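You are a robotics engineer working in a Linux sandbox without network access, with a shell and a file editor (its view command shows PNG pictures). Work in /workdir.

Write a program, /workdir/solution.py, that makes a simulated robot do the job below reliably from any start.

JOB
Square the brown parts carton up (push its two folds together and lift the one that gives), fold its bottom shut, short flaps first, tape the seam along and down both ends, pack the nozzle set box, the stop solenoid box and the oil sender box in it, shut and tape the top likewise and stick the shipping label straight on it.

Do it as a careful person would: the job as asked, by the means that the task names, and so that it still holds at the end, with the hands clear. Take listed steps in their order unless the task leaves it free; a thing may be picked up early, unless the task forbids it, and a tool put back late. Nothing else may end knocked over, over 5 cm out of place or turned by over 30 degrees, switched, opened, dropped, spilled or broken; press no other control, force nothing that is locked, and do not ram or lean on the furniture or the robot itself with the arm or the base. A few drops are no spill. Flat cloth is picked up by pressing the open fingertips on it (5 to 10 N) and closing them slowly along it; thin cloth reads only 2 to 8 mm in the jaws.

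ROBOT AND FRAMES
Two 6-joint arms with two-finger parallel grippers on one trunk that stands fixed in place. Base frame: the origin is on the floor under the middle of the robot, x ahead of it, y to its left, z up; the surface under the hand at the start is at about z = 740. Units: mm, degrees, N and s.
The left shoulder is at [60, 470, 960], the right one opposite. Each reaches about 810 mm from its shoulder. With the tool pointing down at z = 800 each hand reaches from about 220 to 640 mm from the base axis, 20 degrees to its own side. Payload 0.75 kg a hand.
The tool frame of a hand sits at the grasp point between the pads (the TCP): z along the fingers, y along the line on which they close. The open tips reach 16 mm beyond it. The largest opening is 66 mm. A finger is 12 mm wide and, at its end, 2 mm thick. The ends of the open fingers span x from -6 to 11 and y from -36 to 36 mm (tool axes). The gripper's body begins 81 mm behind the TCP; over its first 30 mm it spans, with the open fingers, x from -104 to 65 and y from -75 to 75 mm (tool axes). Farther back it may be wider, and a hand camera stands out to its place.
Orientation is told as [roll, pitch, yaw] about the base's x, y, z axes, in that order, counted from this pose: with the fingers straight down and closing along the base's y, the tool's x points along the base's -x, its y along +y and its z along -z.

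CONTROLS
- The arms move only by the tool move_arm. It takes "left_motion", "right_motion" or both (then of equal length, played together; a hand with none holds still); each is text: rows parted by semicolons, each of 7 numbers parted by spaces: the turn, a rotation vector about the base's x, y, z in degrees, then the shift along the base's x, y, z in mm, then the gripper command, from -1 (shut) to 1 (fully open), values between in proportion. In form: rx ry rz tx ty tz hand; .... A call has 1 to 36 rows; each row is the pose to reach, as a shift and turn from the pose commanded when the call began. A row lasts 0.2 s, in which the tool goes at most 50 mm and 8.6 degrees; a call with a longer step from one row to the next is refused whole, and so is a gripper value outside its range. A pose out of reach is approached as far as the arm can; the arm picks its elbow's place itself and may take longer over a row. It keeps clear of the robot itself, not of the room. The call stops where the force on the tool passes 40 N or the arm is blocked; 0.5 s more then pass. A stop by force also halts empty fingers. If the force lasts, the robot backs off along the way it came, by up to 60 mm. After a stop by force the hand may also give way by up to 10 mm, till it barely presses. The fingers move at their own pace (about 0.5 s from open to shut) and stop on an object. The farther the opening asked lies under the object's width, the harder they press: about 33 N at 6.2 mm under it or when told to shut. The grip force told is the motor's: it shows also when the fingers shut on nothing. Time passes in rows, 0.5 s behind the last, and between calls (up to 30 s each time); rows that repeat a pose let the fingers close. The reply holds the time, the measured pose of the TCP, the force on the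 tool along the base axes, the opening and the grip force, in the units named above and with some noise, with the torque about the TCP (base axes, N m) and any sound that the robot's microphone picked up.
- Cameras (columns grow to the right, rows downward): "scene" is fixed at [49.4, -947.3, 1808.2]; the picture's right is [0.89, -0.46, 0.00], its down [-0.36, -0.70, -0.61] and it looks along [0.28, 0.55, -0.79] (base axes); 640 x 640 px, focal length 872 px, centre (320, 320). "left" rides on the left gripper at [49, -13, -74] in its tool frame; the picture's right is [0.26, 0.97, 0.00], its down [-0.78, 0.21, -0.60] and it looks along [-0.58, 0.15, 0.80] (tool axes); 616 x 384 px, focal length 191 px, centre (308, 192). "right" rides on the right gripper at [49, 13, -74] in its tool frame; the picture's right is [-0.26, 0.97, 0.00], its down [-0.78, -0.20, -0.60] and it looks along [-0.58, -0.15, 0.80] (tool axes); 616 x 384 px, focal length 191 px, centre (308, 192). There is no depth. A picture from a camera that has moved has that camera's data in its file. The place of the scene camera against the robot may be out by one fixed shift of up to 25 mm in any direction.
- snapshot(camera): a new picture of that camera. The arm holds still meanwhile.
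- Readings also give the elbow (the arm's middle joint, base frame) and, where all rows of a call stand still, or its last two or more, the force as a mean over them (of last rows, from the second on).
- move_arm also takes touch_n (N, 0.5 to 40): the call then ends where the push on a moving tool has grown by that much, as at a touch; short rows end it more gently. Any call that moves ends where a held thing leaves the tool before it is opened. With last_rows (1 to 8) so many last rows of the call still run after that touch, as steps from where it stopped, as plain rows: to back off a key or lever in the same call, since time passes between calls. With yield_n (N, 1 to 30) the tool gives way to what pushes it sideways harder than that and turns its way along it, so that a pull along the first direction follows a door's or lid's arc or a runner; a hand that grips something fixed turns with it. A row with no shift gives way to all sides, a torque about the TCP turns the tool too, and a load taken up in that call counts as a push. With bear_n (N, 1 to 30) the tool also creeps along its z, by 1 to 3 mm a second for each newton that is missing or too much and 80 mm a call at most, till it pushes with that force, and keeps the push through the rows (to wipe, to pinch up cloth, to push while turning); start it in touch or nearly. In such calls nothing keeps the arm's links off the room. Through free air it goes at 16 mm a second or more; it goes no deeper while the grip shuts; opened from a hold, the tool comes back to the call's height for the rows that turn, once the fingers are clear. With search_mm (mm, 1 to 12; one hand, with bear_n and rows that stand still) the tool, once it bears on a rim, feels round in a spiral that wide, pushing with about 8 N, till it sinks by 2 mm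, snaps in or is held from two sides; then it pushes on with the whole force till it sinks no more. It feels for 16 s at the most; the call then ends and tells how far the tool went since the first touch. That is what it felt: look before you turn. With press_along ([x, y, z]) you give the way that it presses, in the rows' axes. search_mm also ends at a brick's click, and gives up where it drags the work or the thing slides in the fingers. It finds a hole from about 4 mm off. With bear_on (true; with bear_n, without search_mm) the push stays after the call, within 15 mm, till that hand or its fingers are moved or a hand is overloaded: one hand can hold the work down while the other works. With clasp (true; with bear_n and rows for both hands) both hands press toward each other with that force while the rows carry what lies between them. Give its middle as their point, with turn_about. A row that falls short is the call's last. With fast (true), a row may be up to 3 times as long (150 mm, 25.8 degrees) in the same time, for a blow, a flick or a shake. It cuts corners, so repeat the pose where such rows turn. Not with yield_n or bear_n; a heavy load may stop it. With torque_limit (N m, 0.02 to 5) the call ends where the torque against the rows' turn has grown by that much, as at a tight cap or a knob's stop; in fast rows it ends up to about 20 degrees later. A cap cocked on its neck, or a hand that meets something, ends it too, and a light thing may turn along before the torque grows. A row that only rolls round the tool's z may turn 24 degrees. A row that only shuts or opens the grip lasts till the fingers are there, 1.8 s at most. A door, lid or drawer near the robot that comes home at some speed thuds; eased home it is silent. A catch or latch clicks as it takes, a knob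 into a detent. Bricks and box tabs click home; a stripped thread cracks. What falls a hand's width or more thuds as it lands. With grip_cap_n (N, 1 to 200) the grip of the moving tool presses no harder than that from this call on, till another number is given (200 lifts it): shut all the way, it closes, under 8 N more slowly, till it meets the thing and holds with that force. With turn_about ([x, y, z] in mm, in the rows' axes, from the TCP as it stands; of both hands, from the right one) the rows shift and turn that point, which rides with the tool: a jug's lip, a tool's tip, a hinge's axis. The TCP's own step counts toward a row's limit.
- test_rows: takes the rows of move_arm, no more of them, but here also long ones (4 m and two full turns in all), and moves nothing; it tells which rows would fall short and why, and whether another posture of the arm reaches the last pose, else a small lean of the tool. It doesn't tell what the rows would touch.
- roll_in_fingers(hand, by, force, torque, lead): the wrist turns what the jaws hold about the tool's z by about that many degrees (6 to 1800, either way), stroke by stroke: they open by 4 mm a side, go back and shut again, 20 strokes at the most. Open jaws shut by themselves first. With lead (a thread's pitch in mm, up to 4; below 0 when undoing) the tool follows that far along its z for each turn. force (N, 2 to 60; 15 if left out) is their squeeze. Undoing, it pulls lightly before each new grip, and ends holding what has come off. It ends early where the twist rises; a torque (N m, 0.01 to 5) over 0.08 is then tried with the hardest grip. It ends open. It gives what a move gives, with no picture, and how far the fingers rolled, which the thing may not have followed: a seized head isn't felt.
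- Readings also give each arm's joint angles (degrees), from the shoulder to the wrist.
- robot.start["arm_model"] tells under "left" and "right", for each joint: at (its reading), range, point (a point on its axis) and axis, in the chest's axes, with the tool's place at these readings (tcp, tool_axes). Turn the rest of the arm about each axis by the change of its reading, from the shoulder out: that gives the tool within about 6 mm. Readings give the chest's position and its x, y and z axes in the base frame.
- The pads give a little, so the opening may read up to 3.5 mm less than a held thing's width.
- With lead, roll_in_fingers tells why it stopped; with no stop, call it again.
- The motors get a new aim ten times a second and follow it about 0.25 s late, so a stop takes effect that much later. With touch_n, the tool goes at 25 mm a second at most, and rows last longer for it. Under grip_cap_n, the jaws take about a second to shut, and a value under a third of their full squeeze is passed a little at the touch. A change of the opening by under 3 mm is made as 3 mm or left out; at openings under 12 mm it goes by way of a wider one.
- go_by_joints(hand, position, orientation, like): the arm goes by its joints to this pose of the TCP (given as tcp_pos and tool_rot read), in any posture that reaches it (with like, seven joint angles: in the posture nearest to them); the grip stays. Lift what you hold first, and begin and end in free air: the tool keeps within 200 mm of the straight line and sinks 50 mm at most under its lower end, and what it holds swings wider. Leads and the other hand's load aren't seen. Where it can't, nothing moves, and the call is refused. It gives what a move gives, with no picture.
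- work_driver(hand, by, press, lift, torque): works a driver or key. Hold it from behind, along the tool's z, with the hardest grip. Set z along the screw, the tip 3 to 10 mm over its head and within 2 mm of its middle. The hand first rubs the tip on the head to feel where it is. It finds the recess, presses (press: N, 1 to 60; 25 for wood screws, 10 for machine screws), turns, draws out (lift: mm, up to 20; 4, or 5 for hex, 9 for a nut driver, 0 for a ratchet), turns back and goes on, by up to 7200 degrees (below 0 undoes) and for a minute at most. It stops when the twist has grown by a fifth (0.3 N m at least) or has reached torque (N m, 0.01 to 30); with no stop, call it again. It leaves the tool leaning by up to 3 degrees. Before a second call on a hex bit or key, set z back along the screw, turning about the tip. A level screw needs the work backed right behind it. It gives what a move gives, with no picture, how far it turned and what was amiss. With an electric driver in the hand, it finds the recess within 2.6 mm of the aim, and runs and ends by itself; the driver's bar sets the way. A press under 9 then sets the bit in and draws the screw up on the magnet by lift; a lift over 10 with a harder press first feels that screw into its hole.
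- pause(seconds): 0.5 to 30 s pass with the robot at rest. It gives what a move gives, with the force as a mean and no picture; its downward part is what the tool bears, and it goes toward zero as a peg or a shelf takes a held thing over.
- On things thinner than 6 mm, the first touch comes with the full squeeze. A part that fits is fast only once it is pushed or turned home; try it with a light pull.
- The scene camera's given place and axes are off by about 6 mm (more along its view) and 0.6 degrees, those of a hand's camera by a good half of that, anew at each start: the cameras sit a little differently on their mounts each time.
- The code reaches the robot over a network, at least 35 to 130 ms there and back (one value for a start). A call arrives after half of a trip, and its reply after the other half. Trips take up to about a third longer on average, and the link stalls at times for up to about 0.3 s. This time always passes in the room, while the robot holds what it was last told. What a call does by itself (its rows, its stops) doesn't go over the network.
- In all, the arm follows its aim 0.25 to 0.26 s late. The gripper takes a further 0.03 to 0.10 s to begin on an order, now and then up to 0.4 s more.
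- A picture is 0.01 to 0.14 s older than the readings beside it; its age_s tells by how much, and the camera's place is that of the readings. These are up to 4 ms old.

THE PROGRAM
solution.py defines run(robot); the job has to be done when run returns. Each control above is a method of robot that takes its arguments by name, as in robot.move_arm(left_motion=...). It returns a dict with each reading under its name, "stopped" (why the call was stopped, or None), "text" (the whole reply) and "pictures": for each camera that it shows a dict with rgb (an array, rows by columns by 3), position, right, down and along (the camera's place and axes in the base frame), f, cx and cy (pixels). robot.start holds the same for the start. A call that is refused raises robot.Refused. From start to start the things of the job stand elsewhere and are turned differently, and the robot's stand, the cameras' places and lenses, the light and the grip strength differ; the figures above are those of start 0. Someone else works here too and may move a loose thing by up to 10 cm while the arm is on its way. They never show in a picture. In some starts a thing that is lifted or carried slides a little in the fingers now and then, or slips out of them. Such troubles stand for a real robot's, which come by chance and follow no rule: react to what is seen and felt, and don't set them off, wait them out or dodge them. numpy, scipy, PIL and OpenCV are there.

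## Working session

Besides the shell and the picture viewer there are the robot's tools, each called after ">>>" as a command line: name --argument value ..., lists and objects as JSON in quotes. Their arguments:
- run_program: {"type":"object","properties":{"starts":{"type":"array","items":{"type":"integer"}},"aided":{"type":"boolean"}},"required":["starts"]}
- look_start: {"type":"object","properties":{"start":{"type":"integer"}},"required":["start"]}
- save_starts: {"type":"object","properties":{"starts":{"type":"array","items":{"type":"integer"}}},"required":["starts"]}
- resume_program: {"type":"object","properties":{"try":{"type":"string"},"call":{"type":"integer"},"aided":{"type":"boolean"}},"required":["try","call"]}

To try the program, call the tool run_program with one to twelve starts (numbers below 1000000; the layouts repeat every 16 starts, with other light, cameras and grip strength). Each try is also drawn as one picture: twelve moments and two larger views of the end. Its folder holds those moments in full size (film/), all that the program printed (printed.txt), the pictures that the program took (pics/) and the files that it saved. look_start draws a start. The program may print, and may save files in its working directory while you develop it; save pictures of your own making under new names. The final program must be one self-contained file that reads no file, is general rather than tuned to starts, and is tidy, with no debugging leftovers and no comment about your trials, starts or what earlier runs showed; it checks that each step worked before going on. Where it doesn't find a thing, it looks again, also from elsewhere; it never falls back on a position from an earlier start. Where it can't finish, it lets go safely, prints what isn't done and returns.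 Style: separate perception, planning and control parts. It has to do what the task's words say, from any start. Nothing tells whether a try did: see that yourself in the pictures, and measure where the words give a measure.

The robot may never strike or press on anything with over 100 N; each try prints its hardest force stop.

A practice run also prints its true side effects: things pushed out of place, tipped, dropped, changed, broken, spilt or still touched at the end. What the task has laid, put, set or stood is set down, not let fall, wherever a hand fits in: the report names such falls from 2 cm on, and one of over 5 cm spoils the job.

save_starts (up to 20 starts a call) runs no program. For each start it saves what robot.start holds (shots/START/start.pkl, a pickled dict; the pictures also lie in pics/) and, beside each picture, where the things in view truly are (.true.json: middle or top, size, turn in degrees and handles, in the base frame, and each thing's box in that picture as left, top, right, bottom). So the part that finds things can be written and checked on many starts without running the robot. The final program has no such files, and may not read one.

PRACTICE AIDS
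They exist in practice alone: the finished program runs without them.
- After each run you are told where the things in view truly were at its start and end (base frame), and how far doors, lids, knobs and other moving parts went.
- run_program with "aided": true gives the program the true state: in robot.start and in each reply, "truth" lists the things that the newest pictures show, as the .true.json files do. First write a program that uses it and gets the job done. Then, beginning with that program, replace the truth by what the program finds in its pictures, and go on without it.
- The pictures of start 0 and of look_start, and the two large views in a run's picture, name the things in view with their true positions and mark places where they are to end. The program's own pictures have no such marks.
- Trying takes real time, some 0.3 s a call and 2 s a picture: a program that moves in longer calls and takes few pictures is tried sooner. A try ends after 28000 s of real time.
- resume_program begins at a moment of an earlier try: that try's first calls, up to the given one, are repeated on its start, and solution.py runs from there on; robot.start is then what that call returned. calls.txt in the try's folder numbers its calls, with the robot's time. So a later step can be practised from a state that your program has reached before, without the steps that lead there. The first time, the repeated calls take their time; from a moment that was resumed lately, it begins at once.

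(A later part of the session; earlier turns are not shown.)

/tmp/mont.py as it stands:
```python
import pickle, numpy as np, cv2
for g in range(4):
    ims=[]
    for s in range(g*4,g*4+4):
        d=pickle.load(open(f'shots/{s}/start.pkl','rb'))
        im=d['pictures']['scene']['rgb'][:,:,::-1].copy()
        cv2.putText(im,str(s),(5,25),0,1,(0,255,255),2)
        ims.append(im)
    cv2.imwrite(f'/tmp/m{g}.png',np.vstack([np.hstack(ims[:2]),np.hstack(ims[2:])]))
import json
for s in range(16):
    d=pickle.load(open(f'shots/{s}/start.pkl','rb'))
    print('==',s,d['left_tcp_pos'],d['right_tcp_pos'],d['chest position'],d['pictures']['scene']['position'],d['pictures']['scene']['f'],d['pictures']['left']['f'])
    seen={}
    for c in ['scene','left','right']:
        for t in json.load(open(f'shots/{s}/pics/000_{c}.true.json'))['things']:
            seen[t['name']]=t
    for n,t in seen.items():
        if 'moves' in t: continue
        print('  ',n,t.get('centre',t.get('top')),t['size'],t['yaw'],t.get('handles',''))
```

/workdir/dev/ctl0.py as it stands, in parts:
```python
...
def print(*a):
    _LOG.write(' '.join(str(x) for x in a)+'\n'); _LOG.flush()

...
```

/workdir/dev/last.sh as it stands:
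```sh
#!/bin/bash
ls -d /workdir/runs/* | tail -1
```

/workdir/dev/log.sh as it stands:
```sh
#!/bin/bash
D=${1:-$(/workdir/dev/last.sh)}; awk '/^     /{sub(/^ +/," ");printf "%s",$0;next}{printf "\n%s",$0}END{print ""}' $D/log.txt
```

```bash
cd /workdir; for f in dev/e1.py dev/e2.py dev/e3.py dev/e4.py dev/e5.py dev/e6.py dev/e7.py dev/sq0.py dev/layouts.py dev/rect.py dev/mont.py; do echo "## $f"; cat $f; done; ls runs | tail -5
```

```text
## dev/e1.py
def pusher(f,d,half,s_,h,t,w):
    z=-d*sin(t)-Z*cos(t); x=-d*cos(t)+Z*sin(t)
    return (f.origin+d*(half-s_)+Z*h,np.column_stack([x,np.cross(z,x),z]),w)
def both(r,f,d,half,pts,t,w,**kw):
    return r.move(right=[pusher(f,d,half,s_,h,t,w) for s_,h in pts],left=[pusher(f,-d,half,s_,h,t,w) for s_,h in pts],**kw)
## dev/e2.py
GP=vec(-40,-17.5,0); GR=turn(Y,-10)@TOOL_DOWN; ROLLER=vec(141.5,-52,0)
HELD=turn(Y,-18)@TOOL_DOWN
def gun_pose(f,x,z,lean,y=0):
    G=np.column_stack([-Z,f.x,-f.y])@turn(Z,-lean); R=G@HELD
    return (f.at(x,y,z)+G@(GP-ROLLER)+16*R[:,2],R)
def pick_gun(r):
    r.travel(right=(vec(420,-420,1000),TOOL_DOWN,50))
    g=truth(r,'right')['blue tape gun']; G=turn(Z,g['yaw']); o=vec(*g['centre']); log(g)
    D=G@GR; p=o+G@GP+16*D[:,2]
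    r.travel(right=(p-D[:,2]*80,D,50)); r.move(right=(p,D),step=10,free=True)
    r.move(right=(None,None,0),dwell=5); show(r,'gun','r')
    r.move(right=(p+[0,0,150],D),step=15,free=True); show(r,'lift','r'); log(truth(r,'right')['blue tape gun'])
def holder(f,x,h,t=40,w=60):
    return (f.at(x,0,h),tool_axes(f.x*sin(t)-Z*cos(t),f.y),w)
def roller_true(T,f):
    g=T.get('blue tape gun')
    if not g: return None
    c=f.local(vec(*g['centre'])); d=f.local(vec(*g['handles'][0]))-c
    lean=math.degrees(math.atan2(d[0],d[2]))+10.66; side=math.degrees(math.asin(d[1]/94.6))
    G=turn(X,-side)@np.column_stack([-Z,X,-Y])@turn(Z,-lean)
    return 'roller %s lean %.0f side %.0f'%(fm(c+G@ROLLER),lean,side)
## dev/e3.py
def test(r,hand,poses):
    p0,R0=r.arms[hand].command
    rows=';'.join(' '.join('%.2f'%v for v in (*rotvec(R@R0.T),*(p-p0-TIP*(R-R0)[:,2]),-1)) for p,R in poses)
    try: t=r.robot.test_rows(**{hand+'_motion':rows})['text']
    except r.robot.Refused as e: t='REFUSED '+str(e)
    return t
## dev/e4.py
HELD=turn(Y,-38)@TOOL_DOWN
def swung(w,x,z,l,d):
    return gun_pose(Frame(w.at(x,0,0),w.yaw+d),-10,z+8,l)
def straight_wrist(w,x,z):
    def off(v):
        q=inverse_kinematics('right',*swung(w,x,z,*v)); return [q[4]*cos(q[3]),q[4]*sin(q[3])]
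    return least_squares(off,[-45,0]).x
def side_hold(f,x,y,h,t=30,w=40):
    return (f.at(x,y,h),tool_axes(-f.y*sin(t)-Z*cos(t),f.x),w)
def gun_true(T):
    g=T.get('blue tape gun'); c=vec(*g['centre']); d=vec(*g['handles'][0])-c
    return c,d
def gun_in_tool(r,cam='scene'):
    T=truth(r,cam)
    if 'blue tape gun' not in T: T=truth(r,'right')
    c,d=gun_true(T); a=r.right
    dt=a.R.T@d; ct=a.R.T@(c-a.p)
    return 'c_tool %s pitch %.1f pry %.1f'%(fm(ct),math.degrees(math.atan2(-dt[2],dt[0])),math.degrees(math.asin(dt[1]/94.6)))
class Gun:
    def __init__(s,r):
        T=truth(r)
        if 'blue tape gun' not in T: T=truth(r,'right')
        c,d=gun_true(T); a=r.right; dt=unit(a.R.T@d)
        # gun axes in the tool
        y0=Y-dt*(dt@Y); y0=unit(y0); z=unit(np.cross(-dt,y0)); x=turn(z,-10.66)@(-dt)
        s.G=np.column_stack([x,np.cross(z,x),z]); s.roller=a.R.T@(c-a.p)+s.G@ROLLER
        log('gun',s.G.round(2).tolist(),s.roller)
    def pose(s,w,x,z,l,d=0,y=0):
        f=Frame(w.origin,w.yaw+d)
        R=np.column_stack([-Z,f.x,-f.y])@turn(Z,-l)@s.G.T
        return (w.at(x,y,z)-R@s.roller,R)
    def straight(s,w,x,z):
        def off(v):
            q=inverse_kinematics('right',*s.pose(w,x,z,*v)); return [q[4]*cos(q[3]),q[4]*sin(q[3])]
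        return least_squares(off,[-45,0]).x
def press(r,name,pose,d,want,first=0,most=25):
    a=r.arms[name]; k=first
    while True:
        r.move(**{name:(pose[0]+d*k,*pose[1:])},step=6)
        lag=a.lag()@d
        if lag>want-1.5 or k>=most: break
        k+=max(3,want-max(lag,0))
    log('press',name,round(k),round(lag,1),fm(a.force)); return k-lag
class Gun0(Gun):
    def __init__(s):
        u,_,v=np.linalg.svd(np.array([[-0.79, 0.04, -0.61], [0.05, 1.0, 0.0], [0.61, -0.03, -0.79]])); s.G=u@v; s.roller=vec(-154.4,-27.9,100.7)
## dev/e5.py
def roller_hand(c,f,roll,gap,w=60):
    tilt=24*cos(roll); d=-f.y; z=-d*cos(tilt)-Z*sin(tilt); x=-d*sin(tilt)+Z*cos(tilt)
    return (c+d*(gap+max(10*sin(tilt),-4*sin(tilt))),turn(f.y,roll)@np.column_stack([x,np.cross(z,x),z]),w)
def pivot_hand(c,f,gap,t=42):
    z=-f.y*cos(t)-Z*sin(t); x=-f.x
    return (c+f.y*(gap+2),np.column_stack([x,np.cross(z,x),z]),0)
## dev/e6.py
def clasp_hand(c,f,side,roll,gap,t=5):
    d=f.y*side
    z=-d*cos(t)-Z*sin(t)
    R=turn(z*-side,-roll)@np.column_stack([f.x,np.cross(z,f.x),z])
    return (c+d*gap-R[:,0]*3,R,0)
## dev/e7.py
BOX={'nozzle set box':(105,40,32),'stop solenoid box':(85,50,45),'oil sender box':(60,40,40)}
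def box_true(r,name,cams=('scene','left','right')):
    for c in cams:
        T=truth(r,c)
        if name in T: return Frame((*T[name]['centre'][:2],740),T[name]['yaw']),T[name]
def down(xdir): return np.column_stack([xdir,np.cross(-Z,xdir),-Z])
def stage(r,name):
    b,_=box_true(r,name); h=BOX[name][2]
    if b.origin[0]<245:
        r.travel(left=(b.at(0,0,h+60),TOOL_DOWN,0)); r.move(left=(b.at(0,0,h-4),TOOL_DOWN),step=8); r.move(left=(b.at(0,0,h-4)+vec(25,-50,0),TOOL_DOWN),step=10); show(r,'drag','l')
        r.move(left=(b.at(0,0,h+60)+vec(25,-50,0),TOOL_DOWN),free=True); b,t=box_true(r,name); log(t['centre'],t['yaw'])
    opts=[]
    for s in (1,-1):
        R=down(b.x*s); q=inverse_kinematics('left',b.at(0,0,20),R)
        for s2 in (1,-1):
            R2=down(Y*s2); q2=inverse_kinematics('left',vec(315,25,760),R2); opts.append((max(abs(q[5]),abs(q2[5]))+abs(q[5]-q2[5])*.3,R,R2))
    _,R,R2=min(opts,key=lambda o:o[0])
    r.travel(left=(b.at(0,0,h+70),R,66)); r.settle(left=(b.at(0,0,h+15),R)); r.move(left=(b.at(0,0,h-20),R),step=12,free=True)
    r.move(left=(None,None,0),dwell=3); show(r,'grip','l')
    r.move(left=(b.at(0,0,h+70),R),step=20,dwell=3,free=True); show(r,'lift','l')
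    r.travel(left=(vec(315,25,740+h+60),R2,0)); r.move(left=(vec(315,25,740+h-10),R2),free=True); r.move(left=(vec(315,25,740+h-22),R2),step=5); show(r,'set','l')
    r.move(left=(None,None,66),dwell=2); r.move(left=(vec(315,25,740+h+70),R2),free=True); r.travel(left=(vec(280,300,950),R2,66))
def pack(r,name,w,e,off):
    b,t=box_true(r,name); h=BOX[name][2]; d=b.x if b.x[1]>0 else -b.x; log(t['centre'],t['yaw'])
    R=down(d); p=b.origin-d*off
    r.travel(right=(p+Z*190,turn(X,15)@R,66)); r.move(right=(p+Z*(h+15),R),free=True); r.settle(right=(p+Z*(h+12),R)); r.move(right=(p+Z*(h-15),R),step=10,free=True)
    r.move(right=(None,None,0),dwell=3); show(r,'grip','r')
    R2=down(w.y); fl=747.5+h-15
    r.move(right=[(p+Z*120,turn(X,8)@R),(p+Z*235-Y*30,turn(X,20)@R),(vec(*w.at(e,-12)[:2],975),R2)],step=30,free=True); log(truth(r,'right').get(name,{}).get('centre'))
    r.settle(right=(vec(*w.at(e,-12)[:2],930),R2)); r.move(right=(vec(*w.at(e,-12)[:2],fl+25),R2),step=15); show(r,'in','r')
    r.move(right=(vec(*w.at(e,-12)[:2],fl-3),R2),step=5); show(r,'set','r')
    r.move(right=(None,None,min(66,BOX[name][1]+14)),dwell=2); state(r,'right',('carton',name))
    return R2
def shove(r,w,R,name,e0,sg):
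    P=lambda e,z:(vec(*w.at(e,-8)[:2],z),R)
    top=747.5+BOX[name][2]
    r.move(right=P(e0,top+14),step=12); r.move(right=(*P(-sg*14,top+14),0),step=10,dwell=2); r.move(right=P(-sg*14,top-14),step=8); show(r,'beside','r')
    r.move(right=P(sg*10,top-14),step=6); r.move(right=(*P(sg*10,top-14),33),dwell=1); r.move(right=(*P(sg*10,top-14),66),dwell=2); show(r,'pushed','r')
    r.move(right=[(*P(0,top-10),50),P(0,950)],step=20,free=True)
## dev/sq0.py
def sc(d): return math.sin(math.radians(d)),math.cos(math.radians(d))
class Sq:
    def __init__(s,o,yaw):
        s.o=vec(o[0],o[1],740); s.u=turn(Z,yaw)@X; s.v=np.cross(Z,s.u)
    def P(s,uu,vv,z): return s.o+uu*s.u+vv*s.v+z*Z
    def L(s,uu,z,t=22):
        si,k=sc(t); R=tool_axes(s.u*si-Z*k,s.v); return (s.P(uu-6*k,0,z+6*si)-16*R[:,2],R,-1)
    def R(s,uu,z,t=35):
        si,k=sc(t); R=tool_axes(-s.u*si-Z*k,-s.v); return (s.P(uu+6*k,0,z+6*si)-16*R[:,2],R,-1)
    def arc(s,ang,c,zr,t=35):
        si,k=sc(ang); d=unit([200+140*k,140*si])
        return s.R(100+140*k-c*d[0],zr+140*si-c*d[1]+3,t)
def open_up(a,q):
    a.go(left=q.L(-115,60),right=q.R(255,60))
    a.go(left=q.L(-115,20),right=q.R(255,20),step=20);a.go(left=q.L(-115,-2),right=q.R(255,-2),step=5,hold=2)
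    zl=a.pose('left')[0][2]-q.L(0,0)[0][2]; zr=a.pose('right')[0][2]-q.R(0,0)[0][2]; print(round(zl,1),round(zr,1))
    a.go(left=q.L(-100,zl-3),right=q.R(240,zr-4),step=5)
    a.go(left=q.L(-94,zl-4),right=q.R(226,zr-4),step=5)
    prev=2
    for ang,c in [(15,20),(30,14),(50,10)]:
        a.go(right=[q.arc(x,c,zr) for x in np.linspace(prev,ang,4)[1:]],step=8); prev=ang
    return zl,zr
def tip(p,R,g=-1): return (p-16*R[:,2],R,g)
def notch(q,ang,zr,c=0,w=30,du=0):
    si,k=sc(ang); b=90-ang/2; t=min(b,55); st,kt=sc(t)
    R=tool_axes(-q.u*st-Z*kt,-q.u*kt+Z*st)
    if R[0,0]>0: R=R@turn(Z,180)
    depth=min(w/2/math.tan(math.radians(ang/2)),25); sb,kb=sc(b)
    return tip(q.P(101+(142-c)*k-depth*sb+du,0,zr+3+(142-c)*si-depth*kb),R,w/33-1)
class St:
    def __init__(s,c,yaw,h): s.o=vec(c[0],c[1],h); s.e=turn(Z,yaw)@X; s.n=np.cross(Z,s.e)
    def P(s,x,y,z): return s.o+x*s.e+y*s.n+z*Z
    def hold(s,t,r=48,g=-1,dz=0):
        si,k=sc(t); return (s.P(0,72+r*si,r*k+dz),turn(s.e,-t)@tool_axes(-Z,s.n),g)
def shorts(a,q):
    RR=tool_axes(-Z,q.e)
    if RR[1,0]<0: RR=RR@turn(Z,180)
    F=lambda sg,s_,h:tip(q.P(sg*(102-s_),-5,h),RR)
    p,R,_=q.hold(12,100)
    a.go(left=[(q.P(0,110,130),R,.4),(q.P(0,75,95),R,.4)],right=(q.P(-130,-60,160),RR,-1))
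    a.go(left=(q.P(0,75,48),R,.4),step=10); a.go(left=(None,None,-1),hold=3); a.show('pinch'); a.state()
    a.go(left=[q.hold(t,dz=-6) for t in (15,25,35)],step=6); a.show('bent'); a.state()
    for sg in (-1,1):
        a.go(right=[F(sg,-25,110),F(sg,-25,42)])
        a.go(right=[F(sg,25,40),F(sg,40,15),F(sg,35,-15)],step=10); a.show(); a.state()
        a.go(right=F(sg,34,-45),step=5); a.show(); a.state()
        a.go(right=[F(sg,34,-20),F(sg,34,120)],step=20); a.state()
def pusher(q,d,half,s_,h,t,g):
    si,k=sc(t); z=-d*si-Z*k; x=-d*k+Z*si
    R=np.column_stack([x,np.cross(z,x),z])
    return tip(q.o+d*(half-s_)+Z*h,R,g)
def both(a,q,d,half,pts,t,g,**kw):
    return a.go(right=[pusher(q,d,half,s_,h,t,g) for s_,h in pts],left=[pusher(q,-d,half,s_,h,t,g) for s_,h in pts],**kw)
## dev/layouts.py
import sys; sys.path.insert(0,'/workdir/dev')
from rect import *
import glob
def things(s):
    T={}
    for f in sorted(glob.glob(f'/workdir/shots/{s}/pics/*.true.json')):
        for t in json.load(open(f))['things']: T[t['name'].replace('brown parts ','')]=t
    return T
if __name__=='__main__':
  tiles=[]
  for s in range(16):
    T=things(s); sc=.25; im=np.full((200,330,3),255,np.uint8)
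    px=lambda p:(int((560-p[1])*sc),int((900-p[0])*sc))
    for x in range(200,900,100): cv2.line(im,px((x,600)),px((x,-800)),(225,225,225) if x!=400 else (160,160,160))
    for y in range(-700,600,100): cv2.line(im,px((100,y)),px((900,y)),(225,225,225) if y else (160,160,160))
    def box(c,yaw,x0,x1,y0,y1,col):
        R=turn(Z,yaw)[:2,:2]; P=[px(np.array(c[:2])+R@p) for p in [(x0,y0),(x1,y0),(x1,y1),(x0,y1)]]
        cv2.polylines(im,[np.array(P)],True,col,1,cv2.LINE_AA)
    for n,t in T.items():
        if n=='carton': box(t['centre'],t['yaw'],-100,240,-120,120,(30,90,160)); box(t['centre'],t['yaw'],-100,100,-50,50,(30,90,160))
        elif 'size' in t and 'centre' in t:
            w,h=t['size'][:2]; col=(255,0,0) if 'gun' in n else (0,160,0) if 'box' in n else (0,0,255) if 'shipping' in n else (0,0,0)
            box(t['centre'],t['yaw'],-w/2,w/2,-h/2,h/2,col)
    cv2.putText(im,str(s),(3,14),0,.5,(0,0,0)); im[-1]=0; im[:,-1]=0; tiles.append(im)
    print(s,[n for n in T if 'carton' not in n and 'box' not in n])
  cv2.imwrite('/tmp/m.png',np.vstack([np.hstack(tiles[i:i+4]) for i in range(0,16,4)]))
## dev/rect.py
import sys; sys.path.insert(0,'/workdir/dev')
from kin import *
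import pickle, json
def loadpic(f):
    d=json.load(open(f[:-4]+'.json')); d={k:np.array(v) for k,v in d.items()}; d['rgb']=cv2.imread(f)[:,:,::-1]; return d
def proj(d,P):
    q=P-d['position']; z=q@d['along']
    return np.stack([d['cx']+d['f']*(q@d['right'])/z,d['cy']+d['f']*(q@d['down'])/z],-1)
def rect(d,o,ex,ey,xr,yr,s,grid=20):
    xs=np.arange(xr[0],xr[1],1/s); ys=np.arange(yr[1],yr[0],-1/s)
    P=o+xs[None,:,None]*ex+ys[:,None,None]*ey
    uv=proj(d,P).astype(np.float32)
    im=cv2.remap(d['rgb'][:,:,::-1].copy(),uv[...,0]-.5,uv[...,1]-.5,cv2.INTER_CUBIC)
    if grid:
      for x in range(int(np.ceil(xr[0]/grid))*grid,int(xr[1]),grid):
        for y in range(int(np.ceil(yr[0]/grid))*grid,int(yr[1]),grid):
            c=(int((x-xr[0])*s),int((yr[1]-y)*s)); cv2.circle(im,c,2 if x%100==0 or y%100==0 else 1,(0,0,255) if x==0 or y==0 else (0,255,0),-1)
    return im
def bp(d,u,v,z):
    r=d['along']+d['right']*(u-d['cx'])/d['f']+d['down']*(v-d['cy'])/d['f']
    return d['position']+r*(z-d['position'][2])/r[2]
## dev/mont.py
import sys, cv2, numpy as np
# usage: mont.py out cols scale files...
out,cols,sc=sys.argv[1],int(sys.argv[2]),float(sys.argv[3])
ims=[]
for f in sys.argv[4:]:
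    crop=None
    if '@' in f: f,c=f.split('@'); crop=[int(x) for x in c.split(',')]
    im=cv2.imread(f)
    if crop: im=im[crop[1]:crop[3],crop[0]:crop[2]]
    im=cv2.resize(im,None,fx=sc,fy=sc,interpolation=cv2.INTER_CUBIC if sc>1 else cv2.INTER_AREA)
    cv2.putText(im,f.split('/')[-1][:-4],(3,14),0,.5,(0,255,255),1); ims.append(im)
h=max(i.shape[0] for i in ims); w=max(i.shape[1] for i in ims)
ims=[np.pad(i,((0,h-i.shape[0]),(0,w-i.shape[1]),(0,0))) for i in ims]
while len(ims)%cols: ims.append(ims[0]*0)
cv2.imwrite(out,np.vstack([np.hstack(ims[i:i+cols]) for i in range(0,len(ims),cols)]))
066_start2
067_start2
068_start2
069_start2
070_start2
```

```bash
cd /workdir; tail -n +330 runs/070*/solution.py | tail -n 32; echo -----; tail -n +330 runs/067_start2/solution.py | tail -n 50; cat shots/2/pics/*scene.true.json | python3 -c "
import json,sys
d=json.load(sys.stdin)
for t in (d if isinstance(d,list) else d.get('things',d)): print(t)"
```

```text
    R=down(d); p=b.origin-d*off
    r.travel(right=(p+Z*190,turn(X,15)@R,66)); r.move(right=(p+Z*(h+15),R),free=True); r.settle(right=(p+Z*(h+12),R)); r.move(right=(p+Z*(h-15),R),step=10,free=True)
    r.move(right=(None,None,0),dwell=3); show(r,'grip','r')
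    R2=down(w.y); fl=747.5+h-15
    r.move(right=[(p+Z*120,turn(X,8)@R),(p+Z*235-Y*30,turn(X,20)@R),(vec(*w.at(e,-12)[:2],975),R2)],step=30,free=True); log(truth(r,'right').get(name,{}).get('centre'))
    r.settle(right=(vec(*w.at(e,-12)[:2],930),R2)); r.move(right=(vec(*w.at(e,-12)[:2],fl+25),R2),step=15); show(r,'in','r')
    r.move(right=(vec(*w.at(e,-12)[:2],fl-3),R2),step=5); show(r,'set','r')
    r.move(right=(None,None,min(66,BOX[name][1]+14)),dwell=2); state(r,'right',('carton',name))
    return R2
def shove(r,w,R,name,e0,sg):
    P=lambda e,z:(vec(*w.at(e,-8)[:2],z),R)
    top=747.5+BOX[name][2]
    r.move(right=P(e0,top+14),step=12); r.move(right=(*P(-sg*14,top+14),0),step=10,dwell=2); r.move(right=P(-sg*14,top-14),step=8); show(r,'beside','r')
    r.move(right=P(sg*10,top-14),step=6); r.move(right=(*P(sg*10,top-14),33),dwell=1); r.move(right=(*P(sg*10,top-14),66),dwell=2); show(r,'pushed','r')
    r.move(right=[(*P(0,top-10),50),P(0,950)],step=20,free=True)
def run(robot):
    r=Rig(robot); r.right.opening=30; r.left.opening=60
    w=true_frame(r,847); log(w.origin,w.yaw)
    R=tool_axes(-Z,w.y)
    def bend(a,rr=30,op=0): return (w.at(0,-72-rr*sin(a),rr*cos(a)),turn(w.x,a)@R,op)
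    RL=clasp_hand(w.origin,w,1,270,0,5)[1]
    r.travel(right=bend(0,120,46),left=(w.at(0,110,140),RL,50)); r.settle(right=bend(0,85)[:2],left=(w.at(0,52,100),RL))
    r.move(right=bend(0,30,46),left=(w.at(0,52,79),RL),step=15,free=True); r.move(right=bend(0),dwell=3); show(r,'pinch')
    r.move(right=[bend(a) for a in range(5,76,5)]); show(r,'bent'); state(r)
    r.move(right=[bend(a) for a in (65,55,45)]); r.move(right=bend(45,30,46),dwell=2); r.move(right=[bend(45,100,46),bend(20,160,46)],left=[(w.at(0,52,100),RL),(w.at(0,150,160),RL)],step=20,free=True); state(r)
    w=true_frame(r,847); log(w.origin,w.yaw)
    for name,e,off,sg in (('nozzle set box',-12,12,-1),('oil sender box',12,5,1),('stop solenoid box',0,10,0)):
        stage(r,name); w=true_frame(r,847); R2=pack(r,name,w,e,off)
        if sg: shove(r,w,R2,name,e,sg)
        else: r.move(right=(vec(*w.at(0,-8)[:2],950),R2),step=20,free=True)
        T={**truth(r,'right'),**state(r)}; w=true_frame(r,847,T); log(w.origin,w.yaw,[(n[:3],fm(w.local(vec(*T[n]['centre']))),round(T[n]['yaw']-w.yaw)) for n in BOX if n in T])
        assert w.local(vec(*T[name]['centre']))[1]<50
-----
        r.move(**{name:(pose[0]+d*k,*pose[1:])},step=6)
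        lag=a.lag()@d
        if lag>want-1.5 or k>=most: break
        k+=max(3,want-max(lag,0))
    log('press',name,round(k),round(lag,1),fm(a.force)); return k-lag
class Gun0(Gun):
    def __init__(s):
        u,_,v=np.linalg.svd(np.array([[-0.79, 0.04, -0.61], [0.05, 1.0, 0.0], [0.61, -0.03, -0.79]])); s.G=u@v; s.roller=vec(-154.4,-27.9,100.7)
def clasp_hand(c,f,side,roll,gap,t=5):
    d=f.y*side
    z=-d*cos(t)-Z*sin(t)
    R=turn(z*-side,-roll)@np.column_stack([f.x,np.cross(z,f.x),z])
    return (c+d*gap-R[:,0]*3,R,0)
def run(robot):
    r=Rig(robot); r.right.opening=60; r.left.opening=60
    r.travel(right=(vec(400,-350,1050),TOOL_DOWN,60))
    f=true_frame(r,740); log(f.origin,f.yaw)
    def C(x,z,ro,g): return dict(left=clasp_hand(f.at(x,0,z),f,1,ro,g),right=clasp_hand(f.at(x,0,z),f,-1,ro,g))
    def path(pts,**k):
        P=[C(*p) for p in pts]; r.move(left=[p['left'] for p in P],right=[p['right'] for p in P],**k); T=truth(r)
        b=T['carton back wall']; ax=vec(*b['axis'])
        log(pts[-1],fm(r.left.lag()),fm(r.right.lag()),fm(r.left.force),fm(r.right.force),"front",fm(vec(*T['carton']['centre'])-r.left.p),'back',fm(vec(*b['centre'])-r.right.p),'rot %.0f side %.0f'%(math.degrees(math.atan2(ax@f.x,ax[2])),math.degrees(math.asin(ax@f.y))))
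        return T
    r.travel(**C(-35,260,270,105)); r.move(**C(-35,140,270,92),free=True); r.settle(**C(-35,140,270,88))
    path([(-35,140,270,70)],step=4)
    path([(-35,165,270,70)],step=10)
    path([(-35+50*k/12,165+55*sin(k*15)-5*k/12,270-7.5*k,70) for k in range(1,13)],swing=8)
    path([(15,134,180,70)],step=4)
    path([(15,136,180,92)],step=8,free=True)
    T=path([(15,300,180,120)],free=True)
    r.travel(left=(vec(330,250,1000),TOOL_DOWN,60),right=(vec(300,-300,1080),TOOL_DOWN,40))
    T=truth(r); a=vec(*T['carton']['centre']); b=vec(*T['carton back wall']['centre']); c=(a+b)/2; ax=vec(*T['carton back wall']['axis'])
    g=Frame((c[0],c[1],740),wrap(heading(ax),180)); log(g.origin,g.yaw)
    R0=tool_axes(g.x,-Z); Rp=lambda d:turn(g.y,d)@R0
    m=-117
    r.travel(right=(g.at(m-40,0,260),Rp(30),46)); r.move(right=(g.at(m-25,0,205),Rp(10)),free=True); show(r,'pre','r'); log(r.right.joints)
    r.move(right=[(g.at(m+20,0,205),Rp(5)),(g.at(m+60,0,205),R0)],step=15,free=True); r.settle(right=(g.at(m+82,0,205),R0)); show(r,'in','r'); state(r)
    r.move(right=(None,None,0),dwell=4); show(r,'grip','r'); state(r)
    k=Frame((350,-190,740),-8)
    R2=turn(Z,k.yaw-g.yaw)@Rp(90)
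    r.move(right=[(g.at(m+82,0,250),R0),(g.at(m+110,0,300),Rp(35))],step=20,swing=5); state(r)
    r.move(right=[(g.at(m+170,0,270),Rp(75)),(k.at(102,0,140),R2)],step=20,swing=5,free=True); state(r)
    r.move(right=(k.at(102,0,87),R2),step=5,dwell=1); show(r,'down','r'); state(r)
    r.move(right=(None,None,30),dwell=2); r.move(right=(k.at(102,0,230),R2),free=True); state(r)
    w=true_frame(r,847); log(w.origin,w.yaw)
    r.travel(right=pusher(w,-w.y,72,10,130,22,50),left=pusher(w,w.y,72,10,130,22,50))
    both(r,w,-w.y,72,[(16,85)],22,50,free=True); both(r,w,-w.y,72,[(16,50)],22,50,step=10); show(r); state(r)
    for pts in ([(-10,48),(-35,35)],[(-48,10)],[(-48,-5)],[(-45,-15)]):
        both(r,w,-w.y,72,pts,22,50,step=8); show(r,pts[-1]); state(r)
    both(r,w,-w.y,72,[(-35,40),(-30,110)],22,50,step=15,free=True); state(r)
{'name': 'brown parts carton', 'centre': [390.0, -63.0, 742.0], 'size': [200.0, 101.0, 4.0], 'yaw': -94.0, 'tilt': 0, 'foot_top_z': [740.0, 743.0], 'box': [283, 358, 410, 413]}
{'name': 'nozzle set box', 'centre': [224.0, 260.0, 756.0], 'size': [105.0, 40.0, 32.0], 'yaw': 66.0, 'tilt': 0, 'foot_top_z': [740.0, 772.0], 'box': [197, 553, 295, 621]}
{'name': 'brown parts carton inside', 'top': [346.0, -60.0, 813.0], 'size': [188.0, 128.0], 'yaw': -94.0}
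{'name': 'stop solenoid box', 'centre': [317.0, 104.0, 762.0], 'size': [85.0, 50.0, 45.0], 'yaw': -113.0, 'tilt': 0, 'foot_top_z': [740.0, 785.0], 'box': [265, 414, 342, 481]}
{'name': 'oil sender box', 'centre': [335.0, 281.0, 760.0], 'size': [60.0, 40.0, 40.0], 'yaw': -20.0, 'tilt': 0, 'foot_top_z': [740.0, 780.0], 'box': [152, 489, 202, 559]}
{'name': 'shipping label', 'centre': [449.0, 228.0, 815.0], 'size': [62.0, 100.0, 0.0], 'yaw': -58.0, 'tilt': 0, 'foot_top_z': [814.0, 816.0], 'box': [107, 379, 204, 443]}
{'name': 'label feeder', 'centre': [477.0, 245.0, 777.0], 'size': [120.0, 118.0, 75.0], 'yaw': -58.0, 'tilt': 0, 'foot_top_z': [740.0, 815.0], 'box': [66, 355, 194, 483]}
{'name': 'brown parts carton left bottom flap', 'centre': [310.0, -28.0, 748.0], 'handles': [[282.0, -48.0, 749.0]], 'moves': 'turns', 'axis': [-0.07, -1.0, 0.03], 'pivot': [346.0, -30.0, 748.0], 'now': 0.0, 'shut_open': [90.0, 0.0], 'box': [327, 357, 438, 446]}
{'name': 'brown parts carton front bottom flap', 'centre': [304.0, -57.0, 742.0], 'handles': [[279.0, -23.0, 742.0]], 'moves': 'turns', 'axis': [0.07, 1.0, 0.0], 'pivot': [340.0, -60.0, 742.0], 'now': 0.0, 'shut_open': [90.0, 0.0], 'box': [329, 359, 472, 450]}
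{'name': 'brown parts carton back bottom flap', 'centre': [294.0, -197.0, 751.0], 'handles': [[265.0, -227.0, 751.0]], 'moves': 'turns', 'axis': [-0.07, -1.0, 0.0], 'pivot': [330.0, -199.0, 751.0], 'now': 0.0, 'shut_open': [90.0, 0.0], 'box': [410, 295, 544, 393]}
{'name': 'brown parts carton left wall', 'centre': [393.0, -33.0, 748.0], 'moves': 'turns', 'axis': [-1.0, 0.07, 0.0], 'pivot': [388.0, -103.0, 749.0], 'now': 2.0, 'shut_open': [90.0, 0.0], 'box': [285, 313, 406, 409]}
{'name': 'brown parts carton back wall', 'centre': [381.0, -203.0, 751.0], 'moves': 'turns', 'axis': [-1.0, 0.07, 0.0], 'pivot': [374.0, -303.0, 749.0], 'now': 178.0, 'shut_open': [90.0, 0.0], 'box': [362, 253, 511, 359]}
{'name': 'brown parts carton left top flap', 'centre': [475.0, -39.0, 748.0], 'handles': [[502.0, -41.0, 748.0]], 'moves': 'turns', 'axis': [0.07, 1.0, -0.03], 'pivot': [439.0, -37.0, 748.0], 'now': 0.0, 'shut_open': [90.0, 0.0], 'box': [260, 284, 363, 360]}
{'name': 'brown parts carton front top flap', 'centre': [477.0, -70.0, 742.0], 'handles': [[504.0, -71.0, 742.0]], 'moves': 'turns', 'axis': [-0.07, -1.0, 0.0], 'pivot': [441.0, -67.0, 742.0], 'now': 0.0, 'shut_open': [90.0, 0.0], 'box': [259, 284, 364, 359]}
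{'name': 'brown parts carton back top flap', 'centre': [467.0, -209.0, 751.0], 'handles': [[494.0, -211.0, 751.0]], 'moves': 'turns', 'axis': [0.07, 1.0, 0.0], 'pivot': [431.0, -207.0, 751.0], 'now': 0.0, 'shut_open': [90.0, 0.0], 'box': [336, 231, 462, 310]}
```

```bash
cd /workdir; ls runs/070_start2 runs/070_start2/film; ls runs/070_start2/pics | head -50; dev/log.sh runs/070_start2
```

```text
runs/070_start2:
calls.txt
film
film.png
log.txt
pics
printed.txt
solution.py

runs/070_start2/film:
00_540s.png
01_540s.png
02_555s.png
03_561s.png
04_571s.png
05_591s.png
06_622s.png
07_640s.png
08_671s.png
09_690s.png
10_690s.png
11_711s.png
468_scene.json
468_scene.png
469_scene.json
469_scene.png
477_scene.json
477_scene.png
481_scene.json
481_scene.png
482_scene.json
482_scene.png
483_scene.json
483_scene.png
488_scene.json
488_scene.png
502_scene.json
502_scene.png
503_scene.json
503_scene.png
510_right.json
510_right.png
517_right.json
517_right.png
525_right.json
525_right.png
526_scene.json
526_scene.png
527_scene.json
527_scene.png
539_scene.json
539_scene.png
540_scene.json
540_scene.png
549_right.json
549_right.png
556_right.json
556_right.png
564_right.json
564_right.png
565_scene.json
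565_scene.png
566_scene.json
566_scene.png
580_scene.json
580_scene.png
581_scene.json
581_scene.png
590_right.json
590_right.png
597_right.json
597_right.png

[ 350.5 -201.5  847. ] -6.0
#7 pinch |l p353,-152,939 e-0,-0,0 F-4,4,5 w50 |r p343,-274,876 e0,-1,-1 F5,4,-0 w3
#8 bent |l p352,-152,939 e-1,-1,-0 F-4,4,6 w50 |r p348,-304,856 e8,-2,1 F-2,-3,7 w3 CARTON(355,-128,792)y-5t90 bbf=90 btf=-73 ftf=3 lbf=92 lw=88 rbf=92 CARTON(357,-129,792)y-5t90 bbf=90 btf=-35 fbf=90 lbf=92 lw=88
[ 352.  -200.5  847. ] -5.0
#18 drag |l p252,210,774 e3,-0,6 F-5,8,19 w0
[251.0, 208.0, 756.0] 66.0
#26 grip |l p250,211,751 e0,0,-1 F1,1,7 w41
#27 lift |l p250,205,842 e-0,-0,-0 F1,-1,-5 w41
#30 set |l p315,24,753 e-0,-1,3 F0,-2,13 w41
[318.0, 22.0, 756.0] 90.0
#40 grip |r p319,9,754 e1,1,-1 F-2,-1,5 w40
[343.0, -196.0, 983.0]
#46 in |r p338,-212,787 e-1,-1,-2 F1,-1,4 w40
#47 set |r p339,-213,762 e0,-1,1 F2,0,8 w40 BOX(340,-201,764)y85t6 CARTON(358,-116,800)y-5t93 bbf=90 btf=-61 fbf=90 lbf=90 lw=88 rbf=92
#52 beside |r p366,-211,767 e1,-2,1 F2,-1,7 w0
#55 pushed |r p344,-205,772 e2,2,6 F4,2,3 w66 CARTON(322,-90,792)y-1t90 bbf=90 btf=-35 fbf=90 lw=88 rbf=92
[ 322.5 -161.5  847. ] -1.0 [('noz', '-35,-16,-84', 87), ('sto', '-13,288,-85', -111), ('oil', '5,443,-87', -19)]
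#63 grip |l p334,281,759 e-0,0,-1 F-1,0,4 w41
#64 lift |l p338,280,850 e-0,-0,-0 F0,0,-5 w41
#67 set |l p316,26,761 e1,1,3 F0,4,6 w40
[319.0, 27.0, 760.0] -89.0
#79 grip |r p319,20,765 e0,-0,-0 F1,1,7 w39
[335.0, -168.0, 973.0]
#85 in |r p334,-179,795 e0,-1,-2 F1,1,1 w39
#86 set |r p334,-180,771 e-0,-3,2 F-1,-5,14 w39 BOX(332,-174,765)y-90t5 CARTON(320,-75,792)y-1t90 bbf=90 btf=-59 fbf=90 lbf=90 lw=88 rbf=90
#91 beside |r p309,-174,777 e0,-1,3 F-3,-6,25 w0
#94 pushed |r p334,-171,777 e2,3,3 F-7,-4,14 w65 CARTON(347,-59,792)y-1t90 bbf=90 btf=-35 fbf=90 lbf=90 lw=88
[ 347. -131.  847.] -1.0 [('noz', '-79,-16,-84', 90), ('sto', '-36,257,-85', -111), ('oil', '37,-27,-80', -89)]
#104 grip |l p314,129,764 e0,0,-0 F-1,1,5 w51
#105 lift |l p314,129,854 e-0,-0,-0 F1,1,-7 w51
#108 set |l p320,5,793 e5,-20,30 F-7,2,32 w51
[323.0, -2.0, 762.0] -92.0
#120 grip |r p323,-8,784 e1,3,1 F-2,2,20 w0
[409.0, 7.0, 762.0]
#126 in |r p346,-146,802 e-1,-3,-1 F2,0,2 w0
#127 set |r p349,-146,777 e2,-3,2 F-0,-2,8 w0 BOX(409,7,762)y-92t0 CARTON(345,-46,792)y0t90 bbf=90 btf=-53 fbf=90 lbf=90 lw=88 rbf=90 CARTON(345,-46,792)y0t90 bbf=90 btf=-35 fbf=90 lw=88 rbf=90
[ 347.  -117.5  847. ] 0.0 [('noz', '-79,-18,-84', 91), ('sto', '62,124,-85', -92), ('oil', '62,-26,-80', -89)]
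```

View /workdir/start0/pics/000_scene.png

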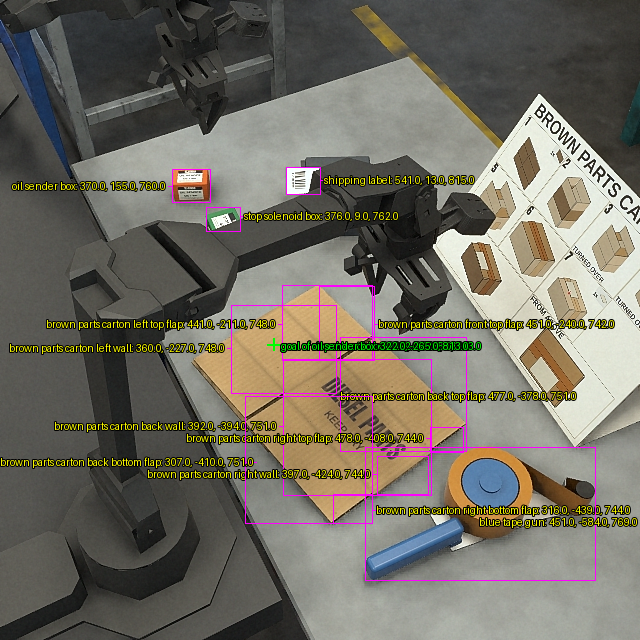

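View /workdir/runs/070_start2/film.png

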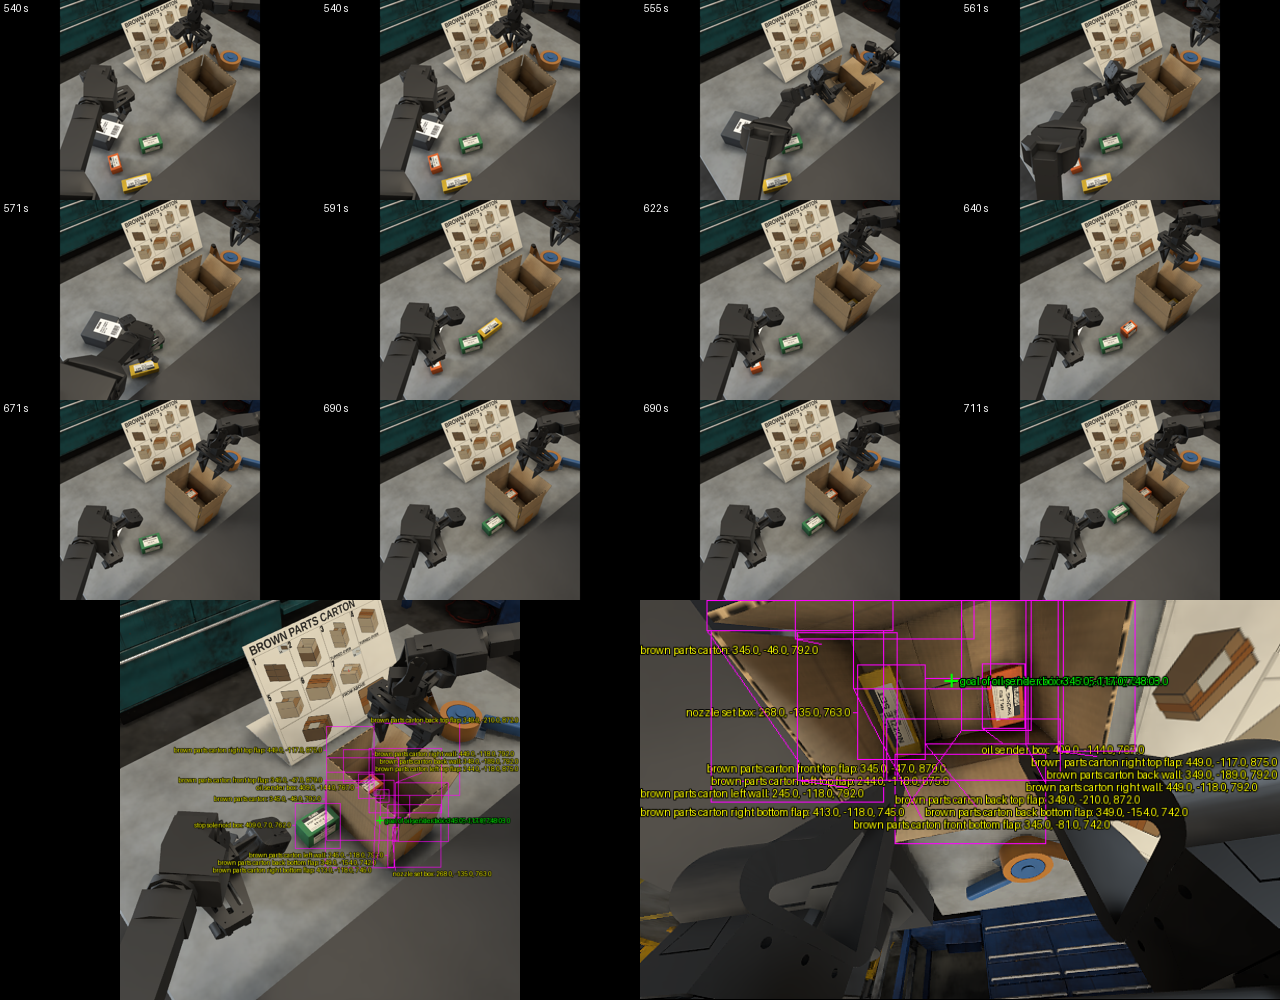

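```bash
cd /workdir; python3 dev/mont.py /tmp/m.png 4 0.55 $(for s in 0 1 2 3 4 5 6 7 8 9 10 11 12 13 14 15; do ls shots/$s/pics/*scene.png; done); python3 dev/layouts.py >/dev/null; cp /tmp/m.png /tmp/lay.png; python3 dev/mont.py /tmp/m.png 4 0.55 $(for s in 0 1 2 3 4 5 6 7 8 9 10 11 12 13 14 15; do ls shots/$s/pics/*scene.png; done)
```

```text
(no output)
```

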